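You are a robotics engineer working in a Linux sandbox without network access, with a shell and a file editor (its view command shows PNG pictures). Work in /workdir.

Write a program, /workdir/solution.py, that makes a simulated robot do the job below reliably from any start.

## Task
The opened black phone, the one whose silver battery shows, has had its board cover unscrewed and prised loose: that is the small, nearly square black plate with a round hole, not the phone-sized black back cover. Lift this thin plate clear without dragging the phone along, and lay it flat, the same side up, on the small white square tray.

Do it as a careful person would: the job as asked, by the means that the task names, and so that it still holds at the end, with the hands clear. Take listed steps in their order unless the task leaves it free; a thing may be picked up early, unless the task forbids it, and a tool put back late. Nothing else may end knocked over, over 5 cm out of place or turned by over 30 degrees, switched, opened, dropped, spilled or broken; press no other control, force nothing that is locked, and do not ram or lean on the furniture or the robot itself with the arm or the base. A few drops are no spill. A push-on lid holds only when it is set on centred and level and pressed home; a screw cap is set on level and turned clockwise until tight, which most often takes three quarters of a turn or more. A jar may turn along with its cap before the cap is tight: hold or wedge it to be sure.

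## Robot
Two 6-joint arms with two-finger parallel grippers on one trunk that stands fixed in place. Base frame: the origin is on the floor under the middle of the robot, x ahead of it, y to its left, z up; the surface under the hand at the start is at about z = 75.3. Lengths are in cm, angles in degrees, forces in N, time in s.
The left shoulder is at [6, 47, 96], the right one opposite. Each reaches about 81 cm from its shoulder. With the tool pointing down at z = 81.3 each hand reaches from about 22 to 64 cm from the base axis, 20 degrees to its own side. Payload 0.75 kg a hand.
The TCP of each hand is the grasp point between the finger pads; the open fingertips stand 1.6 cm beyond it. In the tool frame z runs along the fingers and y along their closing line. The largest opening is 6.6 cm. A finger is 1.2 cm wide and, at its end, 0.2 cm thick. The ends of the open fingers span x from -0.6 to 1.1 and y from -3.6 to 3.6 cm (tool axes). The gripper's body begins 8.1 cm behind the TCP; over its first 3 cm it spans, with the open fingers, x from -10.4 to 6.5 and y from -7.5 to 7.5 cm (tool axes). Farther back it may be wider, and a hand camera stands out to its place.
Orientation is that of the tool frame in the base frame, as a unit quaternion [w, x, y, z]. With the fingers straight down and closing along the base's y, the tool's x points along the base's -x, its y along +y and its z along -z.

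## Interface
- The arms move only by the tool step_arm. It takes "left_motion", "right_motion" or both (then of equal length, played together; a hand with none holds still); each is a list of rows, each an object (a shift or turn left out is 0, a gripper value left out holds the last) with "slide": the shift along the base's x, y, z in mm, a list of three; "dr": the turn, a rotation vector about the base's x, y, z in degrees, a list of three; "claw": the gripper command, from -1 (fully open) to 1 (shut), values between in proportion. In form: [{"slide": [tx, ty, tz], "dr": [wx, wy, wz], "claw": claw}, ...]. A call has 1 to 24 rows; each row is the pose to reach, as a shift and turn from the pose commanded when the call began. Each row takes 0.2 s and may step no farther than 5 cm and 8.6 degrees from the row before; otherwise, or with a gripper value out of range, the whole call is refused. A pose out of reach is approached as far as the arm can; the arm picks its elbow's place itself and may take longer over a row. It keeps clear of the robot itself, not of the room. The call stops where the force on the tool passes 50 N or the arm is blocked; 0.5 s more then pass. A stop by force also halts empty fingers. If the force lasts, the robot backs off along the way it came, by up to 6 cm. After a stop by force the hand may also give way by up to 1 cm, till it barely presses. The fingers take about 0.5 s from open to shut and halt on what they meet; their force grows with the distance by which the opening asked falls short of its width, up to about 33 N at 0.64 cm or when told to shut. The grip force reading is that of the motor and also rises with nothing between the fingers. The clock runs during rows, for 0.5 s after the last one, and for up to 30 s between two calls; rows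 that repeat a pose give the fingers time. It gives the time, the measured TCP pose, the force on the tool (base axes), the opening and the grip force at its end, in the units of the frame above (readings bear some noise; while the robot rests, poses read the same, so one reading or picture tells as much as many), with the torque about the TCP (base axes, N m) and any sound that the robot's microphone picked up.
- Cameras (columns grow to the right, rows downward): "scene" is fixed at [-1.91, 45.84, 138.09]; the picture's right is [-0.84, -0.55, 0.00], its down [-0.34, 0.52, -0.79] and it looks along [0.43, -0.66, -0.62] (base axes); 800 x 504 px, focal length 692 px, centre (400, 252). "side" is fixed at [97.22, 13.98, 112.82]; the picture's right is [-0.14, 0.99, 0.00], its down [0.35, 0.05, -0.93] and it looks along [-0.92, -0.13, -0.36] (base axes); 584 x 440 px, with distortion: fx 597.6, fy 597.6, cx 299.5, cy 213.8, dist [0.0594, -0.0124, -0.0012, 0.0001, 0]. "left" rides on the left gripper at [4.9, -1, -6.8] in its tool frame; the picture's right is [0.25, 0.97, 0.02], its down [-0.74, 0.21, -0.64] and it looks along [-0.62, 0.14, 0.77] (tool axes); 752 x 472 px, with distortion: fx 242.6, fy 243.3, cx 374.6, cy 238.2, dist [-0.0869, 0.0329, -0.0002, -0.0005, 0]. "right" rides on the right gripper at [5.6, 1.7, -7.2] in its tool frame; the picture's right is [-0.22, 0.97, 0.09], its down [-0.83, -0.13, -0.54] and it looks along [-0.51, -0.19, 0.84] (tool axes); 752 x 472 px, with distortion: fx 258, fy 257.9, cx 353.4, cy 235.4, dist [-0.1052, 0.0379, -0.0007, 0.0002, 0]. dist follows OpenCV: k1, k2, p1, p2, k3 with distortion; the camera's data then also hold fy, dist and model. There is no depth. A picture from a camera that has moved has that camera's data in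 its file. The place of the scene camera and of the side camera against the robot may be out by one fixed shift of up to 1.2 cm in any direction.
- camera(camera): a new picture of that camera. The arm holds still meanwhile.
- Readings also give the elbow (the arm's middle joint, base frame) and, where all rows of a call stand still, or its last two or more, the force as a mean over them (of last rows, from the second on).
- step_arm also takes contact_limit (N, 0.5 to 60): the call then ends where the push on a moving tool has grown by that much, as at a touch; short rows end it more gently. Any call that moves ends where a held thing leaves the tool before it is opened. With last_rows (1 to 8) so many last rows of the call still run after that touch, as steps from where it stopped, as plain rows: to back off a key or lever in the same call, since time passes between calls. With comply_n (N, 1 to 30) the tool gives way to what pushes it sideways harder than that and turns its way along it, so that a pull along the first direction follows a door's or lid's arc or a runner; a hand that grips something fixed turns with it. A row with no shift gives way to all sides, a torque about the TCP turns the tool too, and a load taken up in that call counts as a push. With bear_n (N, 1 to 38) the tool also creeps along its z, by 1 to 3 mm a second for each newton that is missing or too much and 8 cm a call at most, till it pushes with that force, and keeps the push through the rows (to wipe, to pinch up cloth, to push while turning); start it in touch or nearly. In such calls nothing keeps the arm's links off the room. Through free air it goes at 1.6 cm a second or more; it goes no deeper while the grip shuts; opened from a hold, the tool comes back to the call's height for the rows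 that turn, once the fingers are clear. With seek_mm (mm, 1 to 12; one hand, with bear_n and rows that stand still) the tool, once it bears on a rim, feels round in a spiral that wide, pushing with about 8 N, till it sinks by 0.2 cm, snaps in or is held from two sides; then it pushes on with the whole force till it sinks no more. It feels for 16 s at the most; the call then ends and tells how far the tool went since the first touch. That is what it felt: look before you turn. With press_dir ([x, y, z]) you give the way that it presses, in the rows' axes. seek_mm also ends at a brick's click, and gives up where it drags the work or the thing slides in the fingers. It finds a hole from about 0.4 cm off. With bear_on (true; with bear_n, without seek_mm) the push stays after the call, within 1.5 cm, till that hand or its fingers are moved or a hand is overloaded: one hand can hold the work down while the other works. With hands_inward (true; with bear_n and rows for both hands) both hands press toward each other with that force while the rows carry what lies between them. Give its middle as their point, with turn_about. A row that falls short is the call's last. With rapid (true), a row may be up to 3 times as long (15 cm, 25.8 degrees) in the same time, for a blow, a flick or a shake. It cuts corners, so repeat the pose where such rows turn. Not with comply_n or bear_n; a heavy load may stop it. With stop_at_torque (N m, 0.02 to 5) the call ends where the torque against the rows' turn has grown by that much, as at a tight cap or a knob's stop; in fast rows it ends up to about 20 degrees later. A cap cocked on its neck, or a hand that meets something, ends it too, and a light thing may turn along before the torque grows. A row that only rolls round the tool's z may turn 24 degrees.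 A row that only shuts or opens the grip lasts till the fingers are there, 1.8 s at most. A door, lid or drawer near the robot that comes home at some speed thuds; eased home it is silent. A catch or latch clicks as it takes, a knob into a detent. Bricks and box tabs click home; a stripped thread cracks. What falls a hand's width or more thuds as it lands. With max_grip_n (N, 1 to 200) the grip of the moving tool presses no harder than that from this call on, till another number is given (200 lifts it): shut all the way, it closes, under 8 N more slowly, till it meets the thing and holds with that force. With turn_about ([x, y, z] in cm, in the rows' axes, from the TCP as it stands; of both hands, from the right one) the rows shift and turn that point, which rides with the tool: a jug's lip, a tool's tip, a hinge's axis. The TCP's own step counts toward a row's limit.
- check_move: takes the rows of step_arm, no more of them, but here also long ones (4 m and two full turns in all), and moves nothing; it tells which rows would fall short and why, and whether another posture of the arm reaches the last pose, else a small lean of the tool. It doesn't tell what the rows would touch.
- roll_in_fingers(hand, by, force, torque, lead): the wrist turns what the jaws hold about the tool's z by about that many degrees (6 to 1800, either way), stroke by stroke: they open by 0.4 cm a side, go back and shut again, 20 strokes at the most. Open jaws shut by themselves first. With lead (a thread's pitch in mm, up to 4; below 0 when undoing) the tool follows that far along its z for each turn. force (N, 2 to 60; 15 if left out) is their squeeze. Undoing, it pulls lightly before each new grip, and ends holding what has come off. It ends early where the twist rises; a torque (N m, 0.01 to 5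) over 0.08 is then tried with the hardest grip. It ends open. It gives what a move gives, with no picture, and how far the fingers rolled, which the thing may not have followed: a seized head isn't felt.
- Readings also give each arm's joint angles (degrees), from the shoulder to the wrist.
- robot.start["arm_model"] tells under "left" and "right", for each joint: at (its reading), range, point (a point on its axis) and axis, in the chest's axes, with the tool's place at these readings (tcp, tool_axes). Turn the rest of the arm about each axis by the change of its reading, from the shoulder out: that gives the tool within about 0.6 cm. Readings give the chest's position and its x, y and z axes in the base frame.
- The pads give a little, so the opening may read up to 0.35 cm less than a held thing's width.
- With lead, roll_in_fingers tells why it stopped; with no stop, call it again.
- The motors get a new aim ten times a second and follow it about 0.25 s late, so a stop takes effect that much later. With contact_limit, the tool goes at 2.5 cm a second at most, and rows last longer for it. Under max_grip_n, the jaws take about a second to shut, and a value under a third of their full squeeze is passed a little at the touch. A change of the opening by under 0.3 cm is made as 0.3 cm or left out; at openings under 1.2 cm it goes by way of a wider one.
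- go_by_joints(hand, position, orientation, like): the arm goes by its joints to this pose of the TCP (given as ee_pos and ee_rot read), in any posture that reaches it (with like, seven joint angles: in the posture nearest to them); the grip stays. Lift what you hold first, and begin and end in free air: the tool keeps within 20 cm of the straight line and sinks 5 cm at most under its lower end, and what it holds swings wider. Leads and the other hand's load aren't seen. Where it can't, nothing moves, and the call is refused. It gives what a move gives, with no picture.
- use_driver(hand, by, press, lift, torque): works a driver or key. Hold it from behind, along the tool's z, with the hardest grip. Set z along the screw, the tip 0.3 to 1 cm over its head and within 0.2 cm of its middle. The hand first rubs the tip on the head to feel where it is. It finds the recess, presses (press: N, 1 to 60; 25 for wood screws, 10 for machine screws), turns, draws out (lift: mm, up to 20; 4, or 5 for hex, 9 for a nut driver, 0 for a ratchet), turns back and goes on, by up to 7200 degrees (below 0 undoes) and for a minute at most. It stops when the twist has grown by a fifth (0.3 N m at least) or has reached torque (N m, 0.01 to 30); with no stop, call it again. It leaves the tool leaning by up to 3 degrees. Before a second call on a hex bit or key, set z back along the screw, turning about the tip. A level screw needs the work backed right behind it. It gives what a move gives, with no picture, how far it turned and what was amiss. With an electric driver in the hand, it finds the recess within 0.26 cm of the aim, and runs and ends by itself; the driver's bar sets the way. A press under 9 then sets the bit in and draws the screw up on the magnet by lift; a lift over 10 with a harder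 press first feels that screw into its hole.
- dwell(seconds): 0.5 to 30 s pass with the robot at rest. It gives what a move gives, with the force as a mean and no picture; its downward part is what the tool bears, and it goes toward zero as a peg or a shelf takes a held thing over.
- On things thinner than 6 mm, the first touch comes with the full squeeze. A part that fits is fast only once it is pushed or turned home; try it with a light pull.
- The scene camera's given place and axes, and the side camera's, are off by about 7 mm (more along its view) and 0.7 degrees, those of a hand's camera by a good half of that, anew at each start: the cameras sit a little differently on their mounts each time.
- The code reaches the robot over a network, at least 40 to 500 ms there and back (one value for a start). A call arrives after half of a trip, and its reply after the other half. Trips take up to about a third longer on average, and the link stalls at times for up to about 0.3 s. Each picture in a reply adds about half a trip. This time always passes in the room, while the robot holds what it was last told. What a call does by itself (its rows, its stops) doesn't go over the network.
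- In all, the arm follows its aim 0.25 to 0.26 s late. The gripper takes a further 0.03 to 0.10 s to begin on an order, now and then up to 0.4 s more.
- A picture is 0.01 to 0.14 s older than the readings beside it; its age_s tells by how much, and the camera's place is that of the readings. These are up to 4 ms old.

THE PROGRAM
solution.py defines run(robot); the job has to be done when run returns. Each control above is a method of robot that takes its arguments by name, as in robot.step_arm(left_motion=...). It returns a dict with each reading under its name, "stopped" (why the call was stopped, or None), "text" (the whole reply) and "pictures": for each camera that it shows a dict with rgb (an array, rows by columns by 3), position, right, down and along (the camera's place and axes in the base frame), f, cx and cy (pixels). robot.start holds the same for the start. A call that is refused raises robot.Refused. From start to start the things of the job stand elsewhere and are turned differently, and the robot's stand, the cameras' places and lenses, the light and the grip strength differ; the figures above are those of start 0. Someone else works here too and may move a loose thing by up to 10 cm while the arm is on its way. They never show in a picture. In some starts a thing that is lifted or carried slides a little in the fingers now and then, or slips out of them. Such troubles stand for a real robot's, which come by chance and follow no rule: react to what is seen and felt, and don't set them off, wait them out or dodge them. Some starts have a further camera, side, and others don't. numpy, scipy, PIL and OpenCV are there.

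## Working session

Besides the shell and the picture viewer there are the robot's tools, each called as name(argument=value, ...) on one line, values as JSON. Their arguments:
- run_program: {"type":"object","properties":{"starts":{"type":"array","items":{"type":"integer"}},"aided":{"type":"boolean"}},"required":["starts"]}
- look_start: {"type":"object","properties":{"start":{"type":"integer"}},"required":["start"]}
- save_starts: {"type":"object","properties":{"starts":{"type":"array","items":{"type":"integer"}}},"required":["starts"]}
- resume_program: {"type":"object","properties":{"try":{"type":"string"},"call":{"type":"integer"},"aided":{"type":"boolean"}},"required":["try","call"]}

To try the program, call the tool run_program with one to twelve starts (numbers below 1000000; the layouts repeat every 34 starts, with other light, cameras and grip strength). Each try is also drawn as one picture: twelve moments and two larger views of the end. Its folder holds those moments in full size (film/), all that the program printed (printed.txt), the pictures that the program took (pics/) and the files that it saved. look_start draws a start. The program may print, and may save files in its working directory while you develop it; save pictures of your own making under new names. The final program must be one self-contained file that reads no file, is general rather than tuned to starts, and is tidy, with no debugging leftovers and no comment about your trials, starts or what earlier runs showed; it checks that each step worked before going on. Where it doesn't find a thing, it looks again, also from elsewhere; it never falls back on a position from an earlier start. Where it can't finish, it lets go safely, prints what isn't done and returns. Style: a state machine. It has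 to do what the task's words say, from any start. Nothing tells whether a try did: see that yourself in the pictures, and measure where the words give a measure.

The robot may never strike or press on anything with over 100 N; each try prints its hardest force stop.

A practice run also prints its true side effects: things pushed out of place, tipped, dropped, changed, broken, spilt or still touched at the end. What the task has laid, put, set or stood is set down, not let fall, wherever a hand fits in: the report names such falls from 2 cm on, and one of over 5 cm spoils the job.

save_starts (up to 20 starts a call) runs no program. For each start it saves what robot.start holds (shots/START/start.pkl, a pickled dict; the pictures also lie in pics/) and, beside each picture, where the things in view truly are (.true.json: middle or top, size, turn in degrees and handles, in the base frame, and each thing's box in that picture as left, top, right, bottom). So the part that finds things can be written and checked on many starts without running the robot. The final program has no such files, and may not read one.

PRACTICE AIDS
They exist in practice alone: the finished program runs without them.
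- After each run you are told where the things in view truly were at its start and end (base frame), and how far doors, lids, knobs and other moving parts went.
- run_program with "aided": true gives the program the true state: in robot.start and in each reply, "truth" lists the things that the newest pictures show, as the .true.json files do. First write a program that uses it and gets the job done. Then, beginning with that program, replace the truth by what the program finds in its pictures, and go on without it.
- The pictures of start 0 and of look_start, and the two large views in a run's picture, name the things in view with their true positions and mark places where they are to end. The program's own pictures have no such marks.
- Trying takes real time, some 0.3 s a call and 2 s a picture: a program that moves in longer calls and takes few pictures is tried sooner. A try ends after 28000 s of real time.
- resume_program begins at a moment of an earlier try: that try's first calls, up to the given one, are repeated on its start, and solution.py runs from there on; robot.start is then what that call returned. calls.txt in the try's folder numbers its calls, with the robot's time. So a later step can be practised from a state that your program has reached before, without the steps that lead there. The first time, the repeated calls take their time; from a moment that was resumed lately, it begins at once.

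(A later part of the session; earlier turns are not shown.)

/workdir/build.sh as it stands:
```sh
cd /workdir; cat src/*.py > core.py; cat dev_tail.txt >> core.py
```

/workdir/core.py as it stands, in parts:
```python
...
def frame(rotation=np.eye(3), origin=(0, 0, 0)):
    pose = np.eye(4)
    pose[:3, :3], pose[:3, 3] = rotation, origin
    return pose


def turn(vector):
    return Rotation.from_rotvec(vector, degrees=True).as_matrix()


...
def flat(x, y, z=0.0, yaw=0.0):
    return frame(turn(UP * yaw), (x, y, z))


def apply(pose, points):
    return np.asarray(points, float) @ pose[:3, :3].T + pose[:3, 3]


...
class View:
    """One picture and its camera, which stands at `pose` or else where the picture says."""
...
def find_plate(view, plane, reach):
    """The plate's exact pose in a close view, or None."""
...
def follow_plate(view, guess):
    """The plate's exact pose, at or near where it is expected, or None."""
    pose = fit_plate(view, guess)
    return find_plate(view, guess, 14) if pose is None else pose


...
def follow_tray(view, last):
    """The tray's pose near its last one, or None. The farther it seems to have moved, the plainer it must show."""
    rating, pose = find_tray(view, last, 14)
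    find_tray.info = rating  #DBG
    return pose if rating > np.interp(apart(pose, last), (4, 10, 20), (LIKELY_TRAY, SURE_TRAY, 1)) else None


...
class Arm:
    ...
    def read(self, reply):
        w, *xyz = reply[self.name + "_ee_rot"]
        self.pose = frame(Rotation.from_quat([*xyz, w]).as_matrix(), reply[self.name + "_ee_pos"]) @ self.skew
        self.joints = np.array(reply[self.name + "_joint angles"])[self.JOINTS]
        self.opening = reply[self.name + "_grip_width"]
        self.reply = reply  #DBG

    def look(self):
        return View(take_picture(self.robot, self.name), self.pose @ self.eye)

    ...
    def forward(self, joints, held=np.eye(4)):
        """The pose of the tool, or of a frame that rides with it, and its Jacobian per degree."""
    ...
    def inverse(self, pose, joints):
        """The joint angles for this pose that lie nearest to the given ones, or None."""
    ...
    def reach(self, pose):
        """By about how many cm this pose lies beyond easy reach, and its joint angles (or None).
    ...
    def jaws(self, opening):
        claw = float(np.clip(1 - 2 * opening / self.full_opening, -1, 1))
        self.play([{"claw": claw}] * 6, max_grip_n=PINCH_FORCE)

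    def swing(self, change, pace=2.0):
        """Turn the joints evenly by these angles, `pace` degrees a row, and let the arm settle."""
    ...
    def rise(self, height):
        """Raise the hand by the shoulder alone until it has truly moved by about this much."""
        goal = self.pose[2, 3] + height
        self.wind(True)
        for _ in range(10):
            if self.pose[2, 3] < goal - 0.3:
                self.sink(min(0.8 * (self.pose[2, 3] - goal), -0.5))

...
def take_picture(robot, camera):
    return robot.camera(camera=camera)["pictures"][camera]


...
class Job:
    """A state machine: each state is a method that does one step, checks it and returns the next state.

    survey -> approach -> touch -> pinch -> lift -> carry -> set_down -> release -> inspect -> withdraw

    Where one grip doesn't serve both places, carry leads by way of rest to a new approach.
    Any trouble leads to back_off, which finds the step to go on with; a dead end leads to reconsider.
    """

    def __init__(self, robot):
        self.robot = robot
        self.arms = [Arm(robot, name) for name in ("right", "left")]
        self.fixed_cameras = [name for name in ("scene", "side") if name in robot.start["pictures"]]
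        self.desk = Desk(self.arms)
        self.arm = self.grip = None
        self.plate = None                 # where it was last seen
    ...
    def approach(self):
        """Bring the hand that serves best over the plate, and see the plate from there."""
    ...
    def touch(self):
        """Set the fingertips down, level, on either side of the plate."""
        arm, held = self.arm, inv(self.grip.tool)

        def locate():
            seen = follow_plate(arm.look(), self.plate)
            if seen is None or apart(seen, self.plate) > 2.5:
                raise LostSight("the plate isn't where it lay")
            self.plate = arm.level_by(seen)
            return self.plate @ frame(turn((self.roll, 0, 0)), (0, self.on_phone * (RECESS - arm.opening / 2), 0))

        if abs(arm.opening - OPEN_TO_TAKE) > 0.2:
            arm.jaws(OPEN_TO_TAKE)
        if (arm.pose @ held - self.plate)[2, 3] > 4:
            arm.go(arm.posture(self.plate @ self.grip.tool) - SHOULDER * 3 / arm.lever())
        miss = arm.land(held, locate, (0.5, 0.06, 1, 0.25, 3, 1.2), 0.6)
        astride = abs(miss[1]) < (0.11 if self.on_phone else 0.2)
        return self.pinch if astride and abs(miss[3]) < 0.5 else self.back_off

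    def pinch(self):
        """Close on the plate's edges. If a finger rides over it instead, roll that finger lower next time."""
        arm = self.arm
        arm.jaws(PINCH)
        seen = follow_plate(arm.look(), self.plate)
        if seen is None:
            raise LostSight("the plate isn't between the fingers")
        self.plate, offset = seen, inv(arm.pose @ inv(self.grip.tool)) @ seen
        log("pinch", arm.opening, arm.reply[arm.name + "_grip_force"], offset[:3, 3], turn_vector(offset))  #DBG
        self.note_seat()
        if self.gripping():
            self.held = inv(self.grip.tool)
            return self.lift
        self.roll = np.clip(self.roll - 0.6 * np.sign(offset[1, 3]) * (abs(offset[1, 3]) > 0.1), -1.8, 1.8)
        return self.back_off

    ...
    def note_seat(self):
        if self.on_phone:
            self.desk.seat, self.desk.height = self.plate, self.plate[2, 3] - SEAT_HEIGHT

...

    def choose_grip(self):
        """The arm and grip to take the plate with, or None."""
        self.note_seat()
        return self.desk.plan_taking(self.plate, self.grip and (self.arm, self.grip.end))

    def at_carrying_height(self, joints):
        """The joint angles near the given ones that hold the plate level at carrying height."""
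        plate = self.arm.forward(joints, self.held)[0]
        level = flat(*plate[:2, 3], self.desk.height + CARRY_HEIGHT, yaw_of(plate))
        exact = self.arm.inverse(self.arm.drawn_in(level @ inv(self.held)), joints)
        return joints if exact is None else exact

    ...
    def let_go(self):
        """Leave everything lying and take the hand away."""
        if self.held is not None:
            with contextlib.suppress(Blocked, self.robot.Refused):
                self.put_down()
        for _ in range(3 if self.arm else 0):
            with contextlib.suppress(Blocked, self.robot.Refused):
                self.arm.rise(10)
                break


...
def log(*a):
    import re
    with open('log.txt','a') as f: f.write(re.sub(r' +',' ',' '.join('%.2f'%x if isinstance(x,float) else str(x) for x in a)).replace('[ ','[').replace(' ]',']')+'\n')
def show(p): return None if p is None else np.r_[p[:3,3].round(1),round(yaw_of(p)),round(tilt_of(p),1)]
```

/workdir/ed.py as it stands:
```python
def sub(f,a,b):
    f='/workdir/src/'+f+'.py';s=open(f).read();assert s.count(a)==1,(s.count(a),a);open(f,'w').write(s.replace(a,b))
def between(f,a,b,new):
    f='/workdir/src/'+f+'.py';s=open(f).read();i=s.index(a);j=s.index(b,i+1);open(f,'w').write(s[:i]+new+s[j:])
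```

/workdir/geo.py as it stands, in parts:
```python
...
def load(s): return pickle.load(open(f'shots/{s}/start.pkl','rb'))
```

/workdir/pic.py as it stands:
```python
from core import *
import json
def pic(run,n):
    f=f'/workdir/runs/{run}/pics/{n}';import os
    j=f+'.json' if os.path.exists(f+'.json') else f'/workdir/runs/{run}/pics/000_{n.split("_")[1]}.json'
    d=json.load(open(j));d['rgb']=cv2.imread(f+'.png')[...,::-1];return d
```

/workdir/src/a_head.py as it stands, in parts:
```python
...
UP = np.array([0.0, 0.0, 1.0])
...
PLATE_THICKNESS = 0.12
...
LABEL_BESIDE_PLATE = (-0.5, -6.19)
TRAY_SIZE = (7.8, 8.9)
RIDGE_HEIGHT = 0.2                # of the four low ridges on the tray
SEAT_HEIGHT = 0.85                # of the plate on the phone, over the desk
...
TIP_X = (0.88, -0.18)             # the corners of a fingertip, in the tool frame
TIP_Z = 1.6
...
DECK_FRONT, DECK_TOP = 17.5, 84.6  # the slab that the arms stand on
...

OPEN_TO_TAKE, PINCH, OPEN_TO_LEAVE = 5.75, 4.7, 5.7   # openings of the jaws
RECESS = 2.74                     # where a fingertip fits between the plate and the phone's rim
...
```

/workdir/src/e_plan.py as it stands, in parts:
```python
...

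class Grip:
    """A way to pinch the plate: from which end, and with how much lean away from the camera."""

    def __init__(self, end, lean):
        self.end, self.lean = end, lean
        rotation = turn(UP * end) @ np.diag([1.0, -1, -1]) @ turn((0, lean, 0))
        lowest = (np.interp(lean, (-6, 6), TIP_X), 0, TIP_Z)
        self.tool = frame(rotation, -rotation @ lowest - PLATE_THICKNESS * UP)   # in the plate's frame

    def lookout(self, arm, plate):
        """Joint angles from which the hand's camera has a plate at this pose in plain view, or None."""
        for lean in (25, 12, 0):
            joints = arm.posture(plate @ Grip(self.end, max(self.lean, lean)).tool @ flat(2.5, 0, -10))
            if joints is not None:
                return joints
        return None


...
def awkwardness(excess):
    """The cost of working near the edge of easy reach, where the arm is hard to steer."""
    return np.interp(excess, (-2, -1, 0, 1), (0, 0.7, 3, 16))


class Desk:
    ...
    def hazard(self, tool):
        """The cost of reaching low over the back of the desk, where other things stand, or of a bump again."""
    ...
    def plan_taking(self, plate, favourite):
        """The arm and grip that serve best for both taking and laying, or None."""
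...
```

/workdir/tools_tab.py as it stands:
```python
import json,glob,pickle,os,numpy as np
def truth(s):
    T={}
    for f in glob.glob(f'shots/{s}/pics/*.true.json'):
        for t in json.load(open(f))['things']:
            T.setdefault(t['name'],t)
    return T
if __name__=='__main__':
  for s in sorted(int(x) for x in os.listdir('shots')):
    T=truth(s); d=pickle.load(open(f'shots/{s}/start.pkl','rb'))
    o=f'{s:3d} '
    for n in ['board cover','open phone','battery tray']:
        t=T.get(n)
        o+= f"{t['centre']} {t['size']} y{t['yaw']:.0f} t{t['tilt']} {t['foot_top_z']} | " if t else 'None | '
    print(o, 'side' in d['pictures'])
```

View /workdir/runs/021_start2034/film.png

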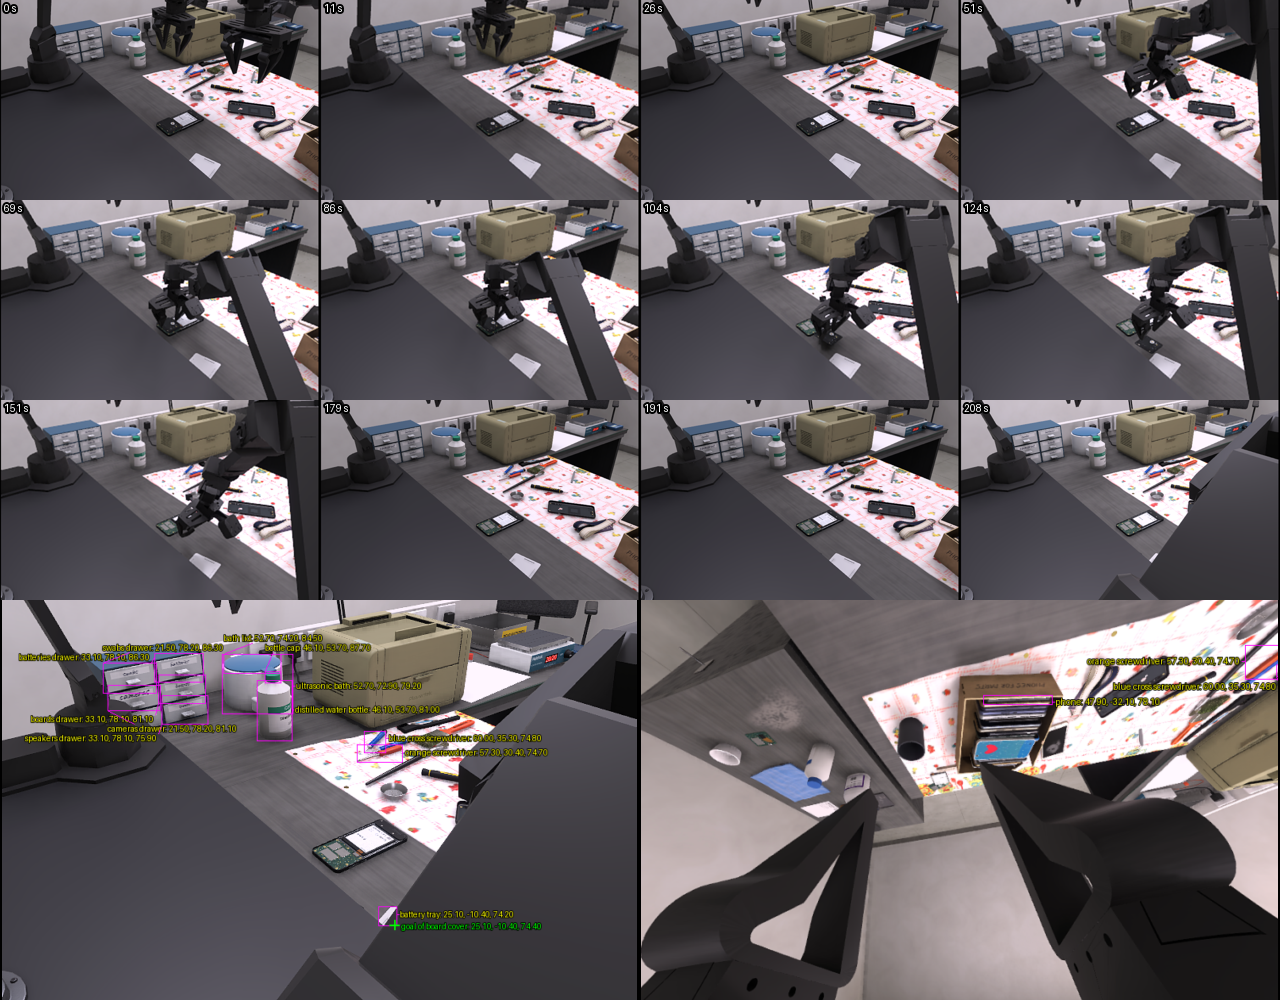

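```bash
cd /workdir && ls runs/021_start2034 runs/021_start2034/pics | head -80 | tr '\n' ' '; cut -c1-150 runs/021_start2034/calls.txt | head -130 | awk 'NR%1==0' | cut -c1-70 | head -130 | paste - - 
```

```text
runs/021_start2034: calls.txt film film.png pics printed.txt solution.py  runs/021_start2034/pics: 000_left.json 000_left.png 000_right.json 000_right.png 000_scene.json 000_scene.png 000_side.json 000_side.png 001_scene.json 001_scene.png 016_scene.json 016_scene.png 017_side.json 017_side.png 029_right.json 029_right.png 033_right.json 033_right.png 036_right.json 036_right.png 038_right.json 038_right.png 040_right.json 040_right.png 042_right.json 042_right.png 045_right.json 045_right.png 047_right.json 047_right.png 049_right.json 049_right.png 051_right.json 051_right.png 054_right.json 054_right.png 056_right.json 056_right.png 068_right.json 068_right.png 069_right.json 069_right.png 072_right.json 072_right.png 074_right.json 074_right.png 077_right.json 077_right.png 114_right.json 114_right.png 118_right.json 118_right.png 127_right.json 127_right.png 136_scene.json 136_scene.png 138_scene.json 138_scene.png 139_side.json 139_side.png 140_scene.json 140_scene.png 141_scene.json 141_scene.png 142_side.json 142_side.png 143_scene.json 143_scene.png 144_scene.json 144_scene.png 145_side.json 1 0.1 s camera	2 3.8 s step_arm
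3 4.9 s step_arm	4 6.0 s step_arm
5 11.3 s step_arm	6 14.4 s step_arm
7 15.4 s step_arm	8 16.5 s step_arm
9 17.6 s step_arm	10 22.9 s step_arm
11 26.1 s step_arm	12 26.3 s camera
13 28.9 s camera	14 33.0 s step_arm
15 34.0 s step_arm	16 35.1 s step_arm
17 40.4 s step_arm	18 45.7 s step_arm
19 51.0 s step_arm	20 52.3 s step_arm
21 52.5 s camera	22 56.4 s step_arm
23 61.1 s step_arm	24 61.3 s camera
25 63.1 s step_arm	26 63.3 s camera
27 64.9 s step_arm	28 65.1 s camera
29 66.3 s step_arm	30 66.5 s camera
31 67.8 s step_arm	32 68.0 s camera
33 69.2 s step_arm	34 69.4 s camera
35 70.7 s step_arm	36 70.9 s camera
37 72.1 s step_arm	38 72.3 s camera
39 73.5 s step_arm	40 73.7 s camera
41 75.0 s step_arm	42 75.2 s camera
43 77.6 s step_arm	44 77.8 s camera
45 79.1 s step_arm	46 80.2 s step_arm
47 81.2 s step_arm	48 82.4 s step_arm
49 83.4 s step_arm	50 84.5 s step_arm
51 85.6 s step_arm	52 86.9 s step_arm
53 88.0 s step_arm	54 88.2 s camera
55 88.6 s camera	56 91.3 s step_arm
57 91.5 s camera	58 94.6 s step_arm
59 94.8 s camera	60 97.9 s step_arm
61 98.1 s camera	62 99.6 s step_arm
63 100.7 s step_arm	64 101.8 s step_arm
65 102.9 s step_arm	66 104.0 s step_arm
67 105.1 s step_arm	68 106.1 s step_arm
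69 107.2 s step_arm	70 108.3 s step_arm
71 109.4 s step_arm	72 110.5 s step_arm
73 111.6 s step_arm	74 112.7 s step_arm
75 114.7 s step_arm	76 115.8 s step_arm
77 116.9 s step_arm	78 118.0 s step_arm
79 119.1 s step_arm	80 120.2 s step_arm
81 121.2 s step_arm	82 122.3 s step_arm
83 124.0 s step_arm	84 125.1 s step_arm
85 127.5 s step_arm	86 131.4 s step_arm
87 132.5 s step_arm	88 133.6 s step_arm
89 134.6 s step_arm	90 135.7 s step_arm
91 136.8 s step_arm	92 138.1 s step_arm
93 138.2 s camera	94 142.5 s step_arm
95 144.8 s step_arm	96 145.0 s camera
97 147.3 s step_arm	98 148.4 s step_arm
99 149.5 s step_arm	100 150.6 s step_arm
101 151.7 s step_arm	102 152.7 s step_arm
103 153.8 s step_arm	104 154.0 s camera
105 157.6 s step_arm	106 159.1 s step_arm
107 160.2 s step_arm	108 165.5 s step_arm
109 170.8 s step_arm	110 174.7 s step_arm
111 174.8 s camera	112 178.9 s step_arm
113 179.1 s camera	114 181.4 s camera
115 183.8 s camera	116 186.2 s camera
117 188.5 s camera	118 190.8 s camera
119 193.1 s camera	120 195.4 s camera
121 202.9 s step_arm	122 204.2 s step_arm
123 206.5 s step_arm	124 207.8 s step_arm
```

```bash
cd /workdir && cat > t13.py <<'EOF'
from pic import *
r='021_start2034'
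ims=[]
for n in ['077_right','114_right','118_right','127_right']:
    p=pic(r,n);v=View(p);s=find_plate(v,flat(26,0,74.5 if n!='077_right' else 77),18);t=follow_tray(v,flat(25.1,-10.4,74.2,-72))
    print(n,show(s),show(t));ims.append(p['rgb'][...,::-1])
cv2.imwrite('v/a2034.png',np.vstack([np.hstack(ims[:2]),np.hstack(ims[2:])]))
EOF
python t13.py
```

```text
077_right [29.4 -0.3 76.9 99.   2.2] None
114_right [29.2 -0.9 74.4 98.   2.6] [ 25.2  -9.9  73.8 -73.    2.7]
118_right [21.9 -0.6 74.2 98.   2.9] None
127_right [21.9 -0.6 74.2 98.   2.4] None
```

View /workdir/v/a2034.png

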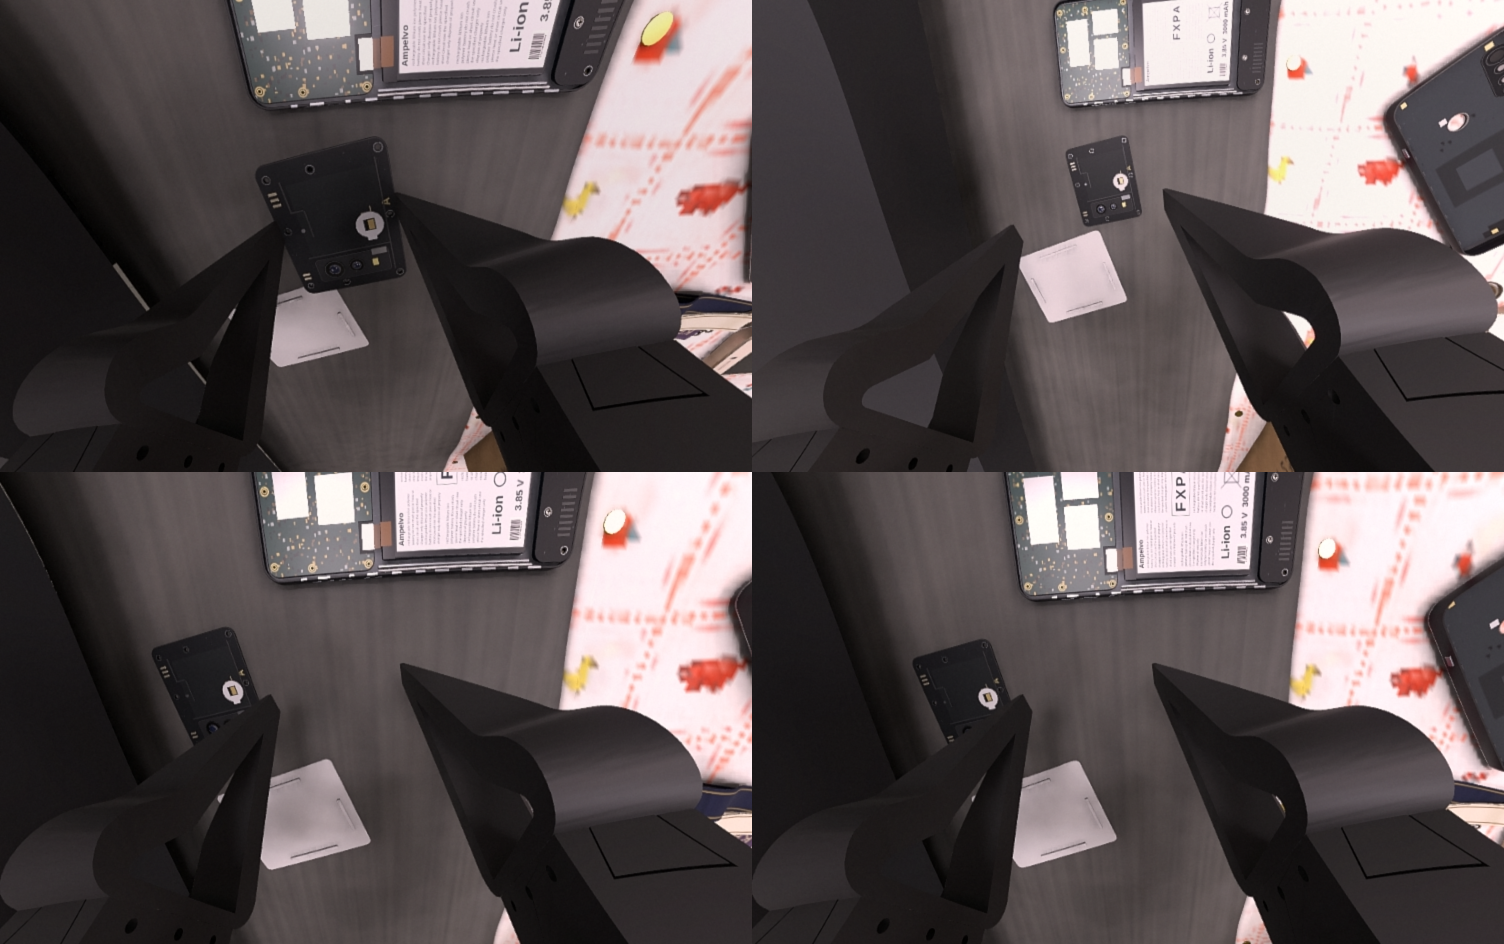

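```bash
cd /workdir && grep -l "" runs/*/log.txt | wc -l; grep -H "trouble" runs/*/log.txt | cut -c6-130 | sed 's/log.txt:trouble//' | grep -v "held thing left" | head -40; echo; grep -H "cut short" runs/*/printed.txt | grep -v "held thing left" | cut -c6-140; echo; grep -c "== rest" runs/*/log.txt | grep -v ":0" | wc -l; grep -l "held thing left" runs/*/log.txt | wc -l
```

```text
57
009_start3/ LostSight()
009_start3/ LostSight()
009_start3/ LostSight()
010_start15/ LostSight()
010_start17/ LostSight()
010_start17/ LostSight()
010_start17/ LostSight()
010_start3/ LostSight()
010_start3/ LostSight()
010_start3/ LostSight()
010_start3/ LostSight()
010_start3/ LostSight()
010_start3/ LostSight()
010_start3/ LostSight()
010_start3/ LostSight()
010_start3/ LostSight()
010_start3/ LostSight()
010_start3/ LostSight()
010_start3/ LostSight()
010_start3/ LostSight()
010_start3/ LostSight()
010_start3/ LostSight()
010_start3/ LostSight()
010_start3/ LostSight()
010_start3/ LostSight()
010_start3/ LostSight()
011_start17/ LostSight()
011_start17/ LostSight()
011_start7/ LostSight()
011_start7/ LostSight()
011_start7/ LostSight()
011_start7/ LostSight()
011_start7/ LostSight()
011_start7/ LostSight()
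012_start7/ Blocked('stopped in row 3 (right hand): the arm was blocked (hand on something outside); the comma
012_start7/ Blocked('stopped in row 3 (right hand): the force on the tool passed its limit at 50 N (the readin
012_start7/ Blocked('stopped in row 3 (right hand): the force on the tool passed its limit at 50 N (the readin
012_start7/ Blocked('stopped in row 3 (right hand): the force on the tool passed its limit at 50 N (the readin
012_start7/ Blocked('stopped in row 3 (right hand): the force on the tool passed its limit at 52 N (the readin
012_start7/ Blocked('stopped in row 3 (right hand): the force on the tool passed its limit at 53 N (the readin

016_start106/printed.txt:The step 'touch' was cut short: the hand bears on something
016_start114/printed.txt:The step 'touch' was cut short: the hand bears on something
018_start1009/printed.txt:The step 'carry' was cut short: the plate isn't in the fingers
021_start2034/printed.txt:The step 'touch' was cut short: the plate isn't where it lay

2
17
```

```bash
cd /workdir && cat geo.py | head -40; cat t10.py; python - <<'EOF'
import sys;sys.path.insert(0,'/workdir')
from geo import truth
for s in range(34):
    T=truth(s);print(s,[round(x) for x in T['board cover']['centre'][:2]],round(T['board cover']['yaw']),[round(x) for x in T['battery tray']['centre'][:2]],round(T['battery tray']['yaw']),end=' | ')
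EOF
```

```text
import numpy as np, cv2, pickle
from tools_tab import truth
def project(p,X):
    X=np.asarray(X,float)
    R=np.array([p['right'],p['down'],p['along']]); c=(X-np.array(p['position']))@R.T
    x=c[...,0]/c[...,2]; y=c[...,1]/c[...,2]
    if 'dist' in p:
        k1,k2,p1,p2,k3=p['dist']; r2=x*x+y*y; g=1+k1*r2+k2*r2**2+k3*r2**3
        x,y=x*g+2*p1*x*y+p2*(r2+2*x*x), y*g+p1*(r2+2*y*y)+2*p2*x*y
    return np.stack([p['f']*x+p['cx'],p.get('fy',p['f'])*y+p['cy']],-1)
def rect(p,c,yaw,w,h,res):
    a=np.radians(yaw); ex=np.array([np.cos(a),np.sin(a),0]); ey=np.array([-np.sin(a),np.cos(a),0])
    u=(np.arange(int(w*res))+.5)/res-w/2; v=h/2-(np.arange(int(h*res))+.5)/res
    X=np.array(c)+u[None,:,None]*ex+v[:,None,None]*ey
    m=project(p,X).astype(np.float32)-0.5
    return cv2.remap(p['rgb'],m[...,0],m[...,1],cv2.INTER_CUBIC)
def load(s): return pickle.load(open(f'shots/{s}/start.pkl','rb'))
from t5 import *
V=0
def carry(j,a,g,P,B):
    j.arm=a;j.grip=g;j.held=inv(g.tool);d=j.desk
    a.joints=a.posture(P@g.tool);a.joints=j.at_carrying_height(a.joints);a.pose=a.forward(a.joints)[0]
    q0=a.joints;tilt=0;ex=-9;cl=99;tw=0;dk=99;el=999;w=99
    for n in range(40):
        L=d.plan_laying(a,g,q0,a.joints)
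        if L is None: return None,(tilt,ex,cl,tw,dk,n,w)
        goal=j.at_carrying_height(a.posture(L.plate@g.tool))
        stages=max(apart(a.pose,a.forward(goal)[0])/4,norm(goal-a.joints)/25)
        if V: print(show(a.pose@j.held),show(L.plate),round(L.cost,1),L.on_tray,a.joints.round())
        if stages<.4: return L,(tilt,ex,cl,tw,dk,n,w)
        y=yaw_of(a.pose@j.held)
        a.joints=j.at_carrying_height(a.joints+(goal-a.joints)/np.ceil(stages));a.pose=a.forward(a.joints)[0]
        tw+=abs(wrap(yaw_of(a.pose@j.held)-y));tilt=max(tilt,tilt_of(a.pose@j.held))
        ex=max(ex,norm(apply(a.pose,a.wrist)-a.shoulder)-REACH);cl=min(cl,clear(a.pose,B));w=min(w,a.joints[4])
        c=apply(a.pose,HAND);dk=min(dk,np.maximum(c[:,0]-DECK_FRONT,c[:,2]-DECK_TOP).min())
    return None,(tilt,ex,cl,tw,dk,99,w)
def sim2(s,dp=(0,0,0),dt=(0,0,0)):
    S=load(s);T=truth(s);B=box(T)
    class R: start=S
    j=Job(R);P,Y=[flat(*np.add(T[k]['centre'],(*d[:2],0)),T[k]['yaw']+d[2]) for k,d in(('board cover',dp),('battery tray',dt))]
    q=apply(inv(P),Y[:3,3])
    if abs(q[0])<9 or Y[0,3]<22 or P[0,3]<22 or (B is not None and norm(np.maximum(abs(apply(inv(B),Y[:3,3]))-SIZE/2,0)[:2])<6): return None
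    d=j.desk;d.tray=Y;d.seat=P;d.height=Y[2,3]-.1;o='';fav=None;M=[];cl=99
    for leg in range(4):
        r=d.plan_taking(P,fav)
        if r is None: return o+' NONE',None
        a,g=r;fav=(a,g.end);L,m=carry(j,a,g,P,B);M.append(m)
        if L is None: return o+' NOLAY%d'%m[5],None
        cl=min(cl,clear(P@g.tool,B),clear(L.plate@g.tool,B))
        o+=f' {a.name[0]}{g.end},{g.lean} tw{m[3]:.0f}'
        M_=np.array(M)
        if L.on_tray: return o,np.array([M_[:,0].max(),M_[:,1].max(),M_[:,2].min(),cl,M_[:,4].min(),M_[:,6].min(),leg])
        P=L.plate;d.rests+=1
    return o+' LOOP',None
if __name__=='__main__':
  if len(sys.argv)>1:
    rng=np.random.default_rng(int(sys.argv[1]));A=[];n=0
    for s in list(range(34))*2:
        r_,th=rng.uniform(3,10),rng.uniform(0,6.28);dd=(r_*np.cos(th),r_*np.sin(th),rng.uniform(-30,30));k=rng.random()<.7
        r=sim2(s,*(((0,0,0),dd) if k else (dd,(0,0,0))))
        if r is None: continue
        n+=1;o,m=r
        if m is not None: A.append(m)
        if m is None or m[0]>2 or m[1]>1.2 or min(m[2:4])<1.5 or m[4]<.5 or m[5]<5: print(s,k,np.round(dd,1),o,m)
    print(n,'relays',np.bincount(np.int32(np.array(A)[:,6])))
  else:
    print('tilt stretch pathbox endbox deck wrist legs')
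    for s in range(34):
        t=time.time();o,m=sim2(s);print(s,o,m if m is None else ' '.join('%.1f'%v for v in m),'%.1fs'%(time.time()-t))
0 [38, 6] 88 [42, -7] 11 | 1 [30, 14] 97 [30, -4] -21 | 2 [37, 7] 91 [34, -14] -9 | 3 [41, 9] 84 [36, -13] 113 | 4 [31, 10] 96 [34, -11] 132 | 5 [36, 9] 92 [43, -13] -37 | 6 [29, 14] 93 [35, -2] 168 | 7 [34, 17] 96 [46, -16] 159 | 8 [36, 12] 95 [31, -11] -68 | 9 [30, 14] 93 [28, 1] 4 | 10 [29, 13] 89 [30, -10] -14 | 11 [31, 3] 88 [37, -29] -98 | 12 [32, 13] 89 [30, -11] 123 | 13 [32, 6] 91 [40, -19] 142 | 14 [44, 3] 85 [41, -8] -136 | 15 [35, 4] 89 [36, -18] -69 | 16 [59, -54] 38 [33, -76] -96 | 17 [34, 14] 91 [40, -16] -169 | 18 [34, 14] 94 [30, -10] 1 | 19 [35, 11] 92 [30, -4] 72 | 20 [32, 12] 89 [24, -16] 39 | 21 [42, 10] 84 [47, -17] -40 | 22 [31, 10] 85 [37, -1] 178 | 23 [30, 2] 83 [31, -31] -49 | 24 [35, 7] 85 [42, -10] 105 | 25 [45, 7] 86 [36, -6] 124 | 26 [31, 8] 95 [25, -12] 137 | 27 [30, 7] 91 [36, -26] 94 | 28 [30, 9] 90 [25, -10] -72 | 29 [33, 6] 87 [24, -10] -100 | 30 [38, 5] 89 [29, -7] 147 | 31 [47, 8] 86 [44, -12] 45 | 32 [33, 4] 89 [30, -8] -2 | 33 [42, 9] 86 [33, -10] -143 | 
```

```bash
cd /workdir && cat > e.py <<'EOF'
from ed import *
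sub('a_head','''TRAY_SIZE = (7.8, 8.9)
''','''PHONE_SIZE = (7.6, 15.6)
PHONE_BESIDE_PLATE = (-0.5, -4.3)
TRAY_SIZE = (7.8, 8.9)
''')
sub('a_head','''OPEN_TO_TAKE, PINCH, OPEN_TO_LEAVE = 5.75, 4.7, 5.7   # openings of the jaws''','''OPEN_TO_TAKE, PINCH, OPEN_TO_LEAVE, OPEN_TO_SLIDE = 5.75, 4.7, 5.7, 3.5   # openings of the jaws''')
between('e_plan','class Grip:','    def lookout','''class Grip:
    """A way to pinch the plate: from which end, and with how much lean away from the camera.

    With a stroke (x, y), the fingertips instead rest on its face, to slide it that far over the desk.
    """

    def __init__(self, end, lean, stroke=None):
        self.end, self.lean, self.stroke = end, lean, stroke
        self.opening, depth = (OPEN_TO_SLIDE, 0) if stroke else (OPEN_TO_TAKE, PLATE_THICKNESS)
        rotation = turn(UP * end) @ np.diag([1.0, -1, -1]) @ turn((0, lean, 0))
        lowest = (np.interp(lean, (-6, 6), TIP_X), 0, TIP_Z)
        self.tool = frame(rotation, -rotation @ lowest - depth * UP)   # in the plate's frame

''')
s=open('src/e_plan.py').read()
s+='''
    def plan_sliding(self, plate, favourite):
        """The arm and grip that slide the plate away from the deck, clear of phone and tray, or None."""
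        def crowding(stroke):
            path = plate[:3, 3] + np.outer((0.4, 0.7, 1), (*stroke, 0))
            beside = abs(apply(inv(self.seat), path)[:, :2] - PHONE_BESIDE_PLATE) - np.array(PHONE_SIZE) / 2
            room = np.minimum(norm(np.maximum(beside, 0), axis=1), norm(path - self.tray[:3, 3], axis=1) - 5)
            return 2 * max(4 - room.min(), 0) - stroke[0]

        stroke = min([(7, 0), (6.3, 3), (6.3, -3), (4.5, 5.4), (4.5, -5.4)], key=crowding)
        best, limit = None, np.inf
        for lean, arm, end in itertools.product(range(0, 46, 9), self.arms, range(0, 360, 15)):
            grip = Grip(end, lean, stroke)
            excess = max(arm.reach(shift @ plate @ grip.tool)[0] for shift in (np.eye(4), flat(*stroke)))
            cost = (lean / 15) ** 2 + 3 * ((arm, end) != favourite) + awkwardness(excess)
            cost += self.hazard(flat(*stroke) @ plate @ grip.tool)
            if excess < 0.7 and cost < limit and grip.lookout(arm, plate) is not None:
                best, limit = (arm, grip), cost
        return best
'''
open('src/e_plan.py','w').write(s)
between('f_job','    def choose_grip(self):','    def at_carrying_height','''    def choose_grip(self):
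        """The arm and grip to take the plate with, or first to slide it into reach, or None."""
        self.note_seat()
        favourite = self.grip and (self.arm, self.grip.end)
        choice = self.desk.plan_taking(self.plate, favourite)
        if choice is None and not self.on_phone and self.plate[0, 3] < DECK_FRONT + 12:
            return self.desk.plan_sliding(self.plate, favourite)
        return choice

''')
sub('f_job','''        """Set the fingertips down, level, on either side of the plate."""''','''        """Set the fingertips down, level, on either side of the plate (on its face, if it is to slide)."""''')
sub('f_job','''        if abs(arm.opening - OPEN_TO_TAKE) > 0.2:
            arm.jaws(OPEN_TO_TAKE)
''','''        if abs(arm.opening - self.grip.opening) > 0.2:
            arm.jaws(self.grip.opening)
''')
sub('f_job','''        astride = abs(miss[1])''','''        if self.grip.stroke:
            return self.slide
        astride = abs(miss[1])''')
sub('f_job','''    def pinch(self):''','''    def slide(self):
        """Draw the plate, which lies too near the deck for any grip, out into the open."""
        arm = self.arm
        for _ in range(3):
            joints = arm.inverse(flat(*np.array(self.grip.stroke) / 3) @ arm.forward(arm.joints)[0], arm.joints)
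            if joints is not None:
                arm.swing(joints - arm.joints, 1.0)
            log("slide", show(arm.pose), arm.reply[arm.name + "_contact_force"], show(follow_plate(arm.look(), arm.pose @ inv(self.grip.tool))))  #DBG
        self.plate = arm.pose @ inv(self.grip.tool)
        arm.rise(3)
        return self.approach

    def pinch(self):''')
sub('f_job','''    Where one grip doesn't serve both places, carry leads by way of rest to a new approach.
''','''    Where one grip doesn't serve both places, carry leads by way of rest to a new approach.
    Where the plate has come to lie too near the robot for a pinch, touch leads there by way of slide.
''')
sub('f_job','''                self.arm.rise(10)
''','''                self.arm.rise(self.desk.height + 14 - self.arm.pose[2, 3])
''')
EOF
python e.py && sh build.sh && cat > t14.py <<'EOF'
from t5 import *
S=load(28)
class R: start=S
j=Job(R);d=j.desk;T=truth(28);d.seat,d.tray=[flat(*T[k]['centre'],T[k]['yaw']) for k in('board cover','battery tray')];d.height=d.tray[2,3]-.1
for x in (18,19.5,21,22.5,24,25.5,27):
    o=''
    for yaw in (0,30,60,90,120,150):
        P=flat(x,0,d.height+.12,yaw);t=time.time();c=d.plan_taking(P,None);k='T'
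        if c is None: c=d.plan_sliding(P,None);k='S'
        o+='  '+('---' if c is None else f'{k}{c[0].name[0]}{(c[1].end+yaw)%360},{c[1].lean}'+(str(c[1].stroke) if k=='S' else ''))
    print(x,o,'%.1f'%(time.time()-t))
EOF
python t14.py
```

```text
18   Tr180,45  Sl195,45(7, 0)  Sl195,45(7, 0)  Sl195,45(7, 0)  Sr165,45(7, 0)  Sr165,45(7, 0) 0.2
19.5   Tr180,45  Tl210,42  Sr180,36(7, 0)  Sr180,36(7, 0)  Sr180,36(7, 0)  Tr150,45 0.0
21   Tr180,27  Tl210,36  Sr180,27(7, 0)  Sr180,27(7, 0)  Sr180,27(7, 0)  Tr150,45 0.1
22.5   Tr180,27  Tl210,33  Tl240,42  Sr0,0(7, 0)  Tr120,42  Tr150,33 0.1
24   Tr180,18  Tr210,18  Tl240,33  Sr345,0(7, 0)  Tr120,39  Tr150,18 0.2
25.5   Tr180,18  Tr210,18  Tl240,33  Tl90,0  Tr120,39  Tr150,18 0.3
27   Tl180,9  Tr210,9  Tl240,33  Tl90,0  Tr120,33  Tr150,15 0.3
```

```bash
cd /workdir && cp core.py solution.py && cat lg.py
```

```text
import sys,glob,re
mode=sys.argv[2] if len(sys.argv)>2 else ''
for d in sorted(glob.glob(f'/workdir/runs/{sys.argv[1]}'+('' if '_' in sys.argv[1] else '*'))):
    try: L=open(d+'/log.txt').read().strip().split('\n')
    except FileNotFoundError: L=[]
    print('#',d.split('/')[-1]);n=0
    if mode=='h':
        for l in L:
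            if l.startswith(('in hand','pinch','trouble','grip','== set')): print(l[:70])
        continue
    if mode=='s':
        o=[]
        for l in L:
            w=l.split()
            if w[0]=='==': o.append(w[1][:3])
            elif w[0]=='grip': o.append(f'({w[1][0]}{w[2]},{w[3]})')
            elif w[0]=='trouble': o.append('!SLIP' if 'held thing' in l else '!'+l[8:60])
            elif w[0]=='pinch': o.append(w[1])
            elif w[0]=='final': o.append(l[6:])
        print(' '.join(o)[:700], [l for l in L if l.startswith('==')][-1].split()[-1] if L else '', open(d+'/printed.txt').read()[-200:].strip()[:(5 if 'Done:' in open(d+'/printed.txt').read() else 200)])
        continue
    L=[l for l in L if not l.startswith(('tray [','in hand','tray by','wind')) and not (l.startswith('==') and 'back' not in l and not mode)]
    for i,l in enumerate(L[:400]):
        k=l.split()[0];n+=1
        if k in('hover','land','carry') and i+1<len(L) and L[i+1].split()[0]==k: continue
        print((f'{n}x ' if n>1 else '')+l[:110]);n=0
    print(open(d+'/printed.txt').read()[-300:])
```

run_program(starts=[2034])

```text
start 2034: the program ran to its end; ended at 303 s after 242 calls; force stops 0; side effects: none; picture: runs/022_start2034/film.png
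truly, at the start (base frame, cm): board cover middle [29.5, 8.7, 74.8], turned 90.0 degrees; battery tray middle [25.1, -10.4, 74.2], turned -72.0 degrees; phone battery middle [35.0, 8.2, 74.6], turned 90.0 degrees; open phone middle [33.8, 8.2, 74.4], turned 90.0 degrees; speaker cover middle [40.3, 8.2, 74.7], turned 90.0 degrees; screw dish middle [49.0, 16.8, 74.8], turned 107.0 degrees; phone middle [47.9, -32.1, 78.1], turned 156.0 degrees; phone middle [48.8, -32.6, 78.2], turned 156.0 degrees; phone middle [49.8, -32.6, 78.1], turned 155.0 degrees; wrist strap middle [54.8, -12.7, 75.0], its own corners [[62.1, -14.0, 74.9], [62.1, -12.0, 74.8], [62.1, -12.0, 74.7], [62.1, -14.0, 74.7]], 54% lying open; phone middle [50.7, -33.0, 78.2], turned 153.0 degrees; wrist strap middle [55.9, -10.5, 74.8], its own corners [[62.2, -13.3, 74.4], [62.7, -11.2, 74.4], [62.7, -11.3, 74.3], [62.2, -13.3, 74.3]], 61% lying open; phone frame middle [51.6, -33.1, 78.2], turned 155.0 degrees; key tag middle [56.8, -13.4, 74.3], turned to -0.3 degrees (shut -85.0, open 85.0); swivel cap middle [59.2, 18.7, 74.9], turned to 0.0 degrees (shut 0.0, open 360.0); phone middle [52.8, -33.0, 77.8], turned 155.0 degrees
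truly, at the end (base frame, cm): board cover middle [25.1, -10.4, 74.4], turned 166.0 degrees; battery tray middle [25.1, -10.3, 74.2], turned -74.0 degrees; open phone middle [33.4, 8.2, 74.4], turned 90.0 degrees; phone battery middle [34.6, 8.2, 74.6], turned 90.0 degrees; bottle cap middle [46.1, 53.7, 87.7], turned 134.0 degrees; speaker cover middle [39.9, 8.2, 74.7], turned 90.0 degrees; distilled water bottle middle [46.1, 53.7, 81.0], turned 134.0 degrees; wrist strap middle [54.8, -12.7, 75.0], its own corners [[62.1, -14.0, 74.9], [62.1, -12.0, 74.8], [62.1, -12.0, 74.7], [62.1, -14.0, 74.7]], 54% lying open; wrist strap middle [55.9, -10.5, 74.8], its own corners [[62.2, -13.3, 74.4], [62.7, -11.2, 74.4], [62.7, -11.3, 74.3], [62.2, -13.3, 74.3]], 61% lying open; key tag middle [56.8, -13.4, 74.3], turned to -0.3 degrees (shut -85.0, open 85.0); phone middle [47.9, -32.1, 78.1], turned 156.0 degrees; back cover middle [58.1, -0.8, 74.5], turned -141.0 degrees; screw dish middle [49.0, 16.8, 74.8], turned 107.0 degrees; phone middle [48.8, -32.6, 78.2], turned 156.0 degrees; phone middle [49.8, -32.6, 78.1], turned 155.0 degrees; phone middle [50.7, -33.0, 78.2], turned 153.0 degrees
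truly, parts that move: key tag turns from -85 (shut) to 85 (open) degrees: -0.3 at the start, -0.3 to -0.3 on the way, -0.3 at the end; swivel cap turns from 0 (shut) to 360 (open) degrees: 0 at the start, 0 to 0 on the way, 0 at the end; batteries drawer slides from 0 (shut) to 90 (open) mm: 0 at the start, 0 to 0 on the way, 0 at the end; swabs drawer slides from 0 (shut) to 90 (open) mm: -0 at the start, -0 to -0 on the way, -0 at the end
The step 'carry' was cut short: stopped in row 7 (right hand): the held thing left the tool; the commanded pose is now the measured one
The step 'carry' was cut short: stopped in row 10 (right hand): the held thing left the tool; the commanded pose is now the measured one
Done: the board cover lies flat on the tray.
```

```bash
cd /workdir && python lg.py 022 a
```

```text
# 022_start2034
== survey 0.00
survey [29. 5.9 75.8 90. 0.] 0.98 None 0.72
survey [29. 5.9 75.8 90. 0.] 0.98 None 0.72
survey [29. 5.9 75.8 90. 0.] 0.98 [25.4 -10.7 75.3 107. 0.] 1.17
== approach 26.10
grip right 0 18
fingers [-0.54 -0.04 0.36 0.08 -0.09 -0.44] [1. 1.]
seen [29.4 9.4 75.8 89. 3.]
== touch 52.80
force [-10.9, -23.7, 2.2] 80.10
2x hover 1.38 [0.09 -0.35 0.52 0.19 0.09] 4.10
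force [-11.1, -22.8, 3.7] 77.57
hover 0.81 [0.05 -0.06 -0.21 0.15 0.21] 3.70
land 0.84 [-0.07 -0.02 0.02 0.5 0.14] 5.10
force [-8.1, -16.5, 3.2] 76.95
2x land -0.04 [0.04 -0.01 -0.34 0.74 0.11] 3.70
force [-11.3, -23.4, 6.5] 76.69
land -0.06 [0.04 -0. -0.31 0.74 0.12] 6.50
force [-11.6, -20.8, 8.3] 76.67
land -0.07 [0.03 -0. -0.32 0.75 0.15] 8.30
== pinch 73.10
force [-8.8, -21.3, 7.5] 76.65
pinch 5.18 9.10 [0.05 0.02 0.08] [-0.33 0.68 -0.18]
== lift 75.80
force [-9.2, -17.9, 0.8] 76.73
force [8.0, 16.7, -2.0] 76.88
force [12.1, 25.6, -5.7] 76.95
force [10.7, 22.2, -5.9] 77.06
label [35.2 8.5 75.1 90. 1.] [29.6 9.6 76.9 90. 1.4]
== carry 85.20
carry [29.6 9.6 76.8 90. 1.9] 5.18 8.95 False
trouble Blocked('stopped in row 7 (right hand): the held thing left the tool; the commanded pose is now the me
== back_off 88.90
force [8.2, 17.1, -6.3] 79.03
force [10.9, 25.2, -5.3] 79.98
seen [29.6 8.1 75.3 91. 0.6]
== touch 95.50
force [8.1, 17.7, -2.6] 79.78
hover 2.64 [1.56 -0.17 -0.82 -1.29 -1.44] 3.30
force [-7.3, -19.2, 4.1] 77.82
hover 1.05 [0.5 -0.02 -0.22 -0. 0.] 4.10
force [-9.9, -20.1, 4.3] 77.54
hover 0.76 [0.05 0.05 0.12 0.6 0.01] 4.30
land 0.57 [-0.2 -0. 0.41 1.23 0.01] 3.50
force [-8.8, -19.1, 2.8] 77.27
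hover 0.53 [0.09 -0.13 -0.09 0.4 0.01] 2.80
force [-11.9, -23.0, 2.7] 77.28
hover 0.54 [0.03 -0.1 -0.08 0.3 -0.] 2.70
force [-11.4, -23.5, 3.2] 77.50
3x hover 0.64 [0. 0.1 0.17 -0.1 -0.05] 3.80
force [-12.0, -23.0, 3.0] 77.24
hover 0.49 [-0.03 0.02 -0.1 -0.27 -0.04] 3.00
land 0.46 [-0.13 0.06 0.08 0. -0.] 4.80
force [-10.4, -23.7, 4.2] 76.67
2x land -0.06 [-0.01 -0.01 0.11 -0.04 -0.02] 5.70
force [-7.5, -15.7, 6.9] 76.66
land -0.08 [-0.01 -0.01 0.21 0.1 -0.06] 6.90
== pinch 121.50
pinch 5.18 9.10 [0.02 0.02 0.09] [-0.11 0.17 -0.19]
== lift 124.10
== carry 133.40
2x carry [29.9 6.5 77.7 94. 0.5] 5.18 8.75 False
force [10.5, 20.6, -6.2] 78.76
carry [29.7 3.6 77.3 96. 0.5] 5.18 8.52 False
force [8.7, 18.0, -6.1] 78.75
carry [29.2 -0. 77.3 99. 0.4] 5.18 8.35 False
== rest 143.00
force [-8.4, -14.5, 6.6] 76.02
force [-7.6, -12.0, 14.1] 76.00
force [-7.0, -11.4, 16.1] 75.99
== approach 170.40
grip right 0 18
force [9.9, 15.3, -3.3] 89.97
fingers [-0.54 -0.04 0.36 0.13 -0.12 -0.42] [1. 1.]
seen [29.2 -1. 74.8 98. 1.4]
== touch 183.00
5x hover 0.67 [-0.12 0.01 0.19 -0.03 -0.12] 4.30
3x land 0.00 [-0.15 -0.14 -0.43 0.24 -0.05] 7.80
force [-9.2, -13.7, 10.0] 76.06
land 0.01 [-0.15 -0.14 -0.26 0.22 0.01] 10.00
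== pinch 202.60
pinch 5.18 8.00 [-0.15 0.02 0.01] [-0.63 0.25 0.08]
== lift 205.20
== carry 213.60
3x carry [26.7 -6.4 77.2 143. 1.2] 5.18 5.74 True
trouble Blocked('stopped in row 10 (right hand): the held thing left the tool; the commanded pose is now the m
== back_off 226.80
seen [26. -7.3 74.9 151. 3.5]
== touch 233.30
3x hover 0.73 [-0.08 -0.05 0.18 0.25 0.23] 5.20
land 0.45 [-0.08 -0.1 0.29 0.18 0.29] 5.40
2x hover 0.35 [-0.02 -0.01 -0.14 -0.42 -0.17] 2.90
3x land -0.28 [-0.14 0.01 -0.08 -0.15 0.08] 6.20
== pinch 252.80
pinch 5.18 8.60 [-0.24 0.02 0.24] [-0.86 0.24 -0.14]
== lift 255.80
== carry 264.30
2x carry [25.3 -9.5 77.4 164. 1.] 5.18 5.51 True
== set_down 267.90
3x hover 0.65 [0.04 0.03 0.03 -0.08 -0.09] 4.10
3x land -0.15 [-0.03 0.05 0.19 -0.24 -0.17] 7.40
== release 283.40
== inspect 292.60
final [-0.07 0.07 0.37] [-1.56 0.77 60.16]
== withdraw 296.70
as cut short: stopped in row 7 (right hand): the held thing left the tool; the commanded pose is now the measured one
The step 'carry' was cut short: stopped in row 10 (right hand): the held thing left the tool; the commanded pose is now the measured one
Done: the board cover lies flat on the tray.
```

```bash
cd /workdir && python - <<'EOF'
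import pickle,base64,zlib,numpy as np
S=pickle.load(open('shots/2034/start.pkl','rb'))
m=S['arm_model']
t='''
def run(robot):
    S=dict(robot.step_arm(right_motion=[{"claw":-1}]*5))
    S["arm_model"]=%r
    S["chest axes"],S["chest position"]=%r,%r
    S["pictures"]={n:take_picture(robot,n) for n in ("left","right","scene","side")}
    class R:
        start=S;Refused=robot.Refused;step_arm=staticmethod(robot.step_arm);camera=staticmethod(robot.camera)
    j=Job(R);j.on_phone=False;d=j.desk;d.seat=flat(29.5,9.4,75.2,90);d.height=74.4;d.tray=flat(25.2,-9.9,74.4,-73)
    j.plate=flat(21.9,-.6,74.4,98);j.survey=j.approach
    j.run()
'''%({k:{a:np.array(b).tolist() for a,b in v.items()} if isinstance(v,dict) else v for k,v in m.items()},S['chest axes'],S['chest position'])
open('res_tail.txt','w').write(t)
EOF
cat core.py res_tail.txt > solution.py
```

```text
(no output)
```

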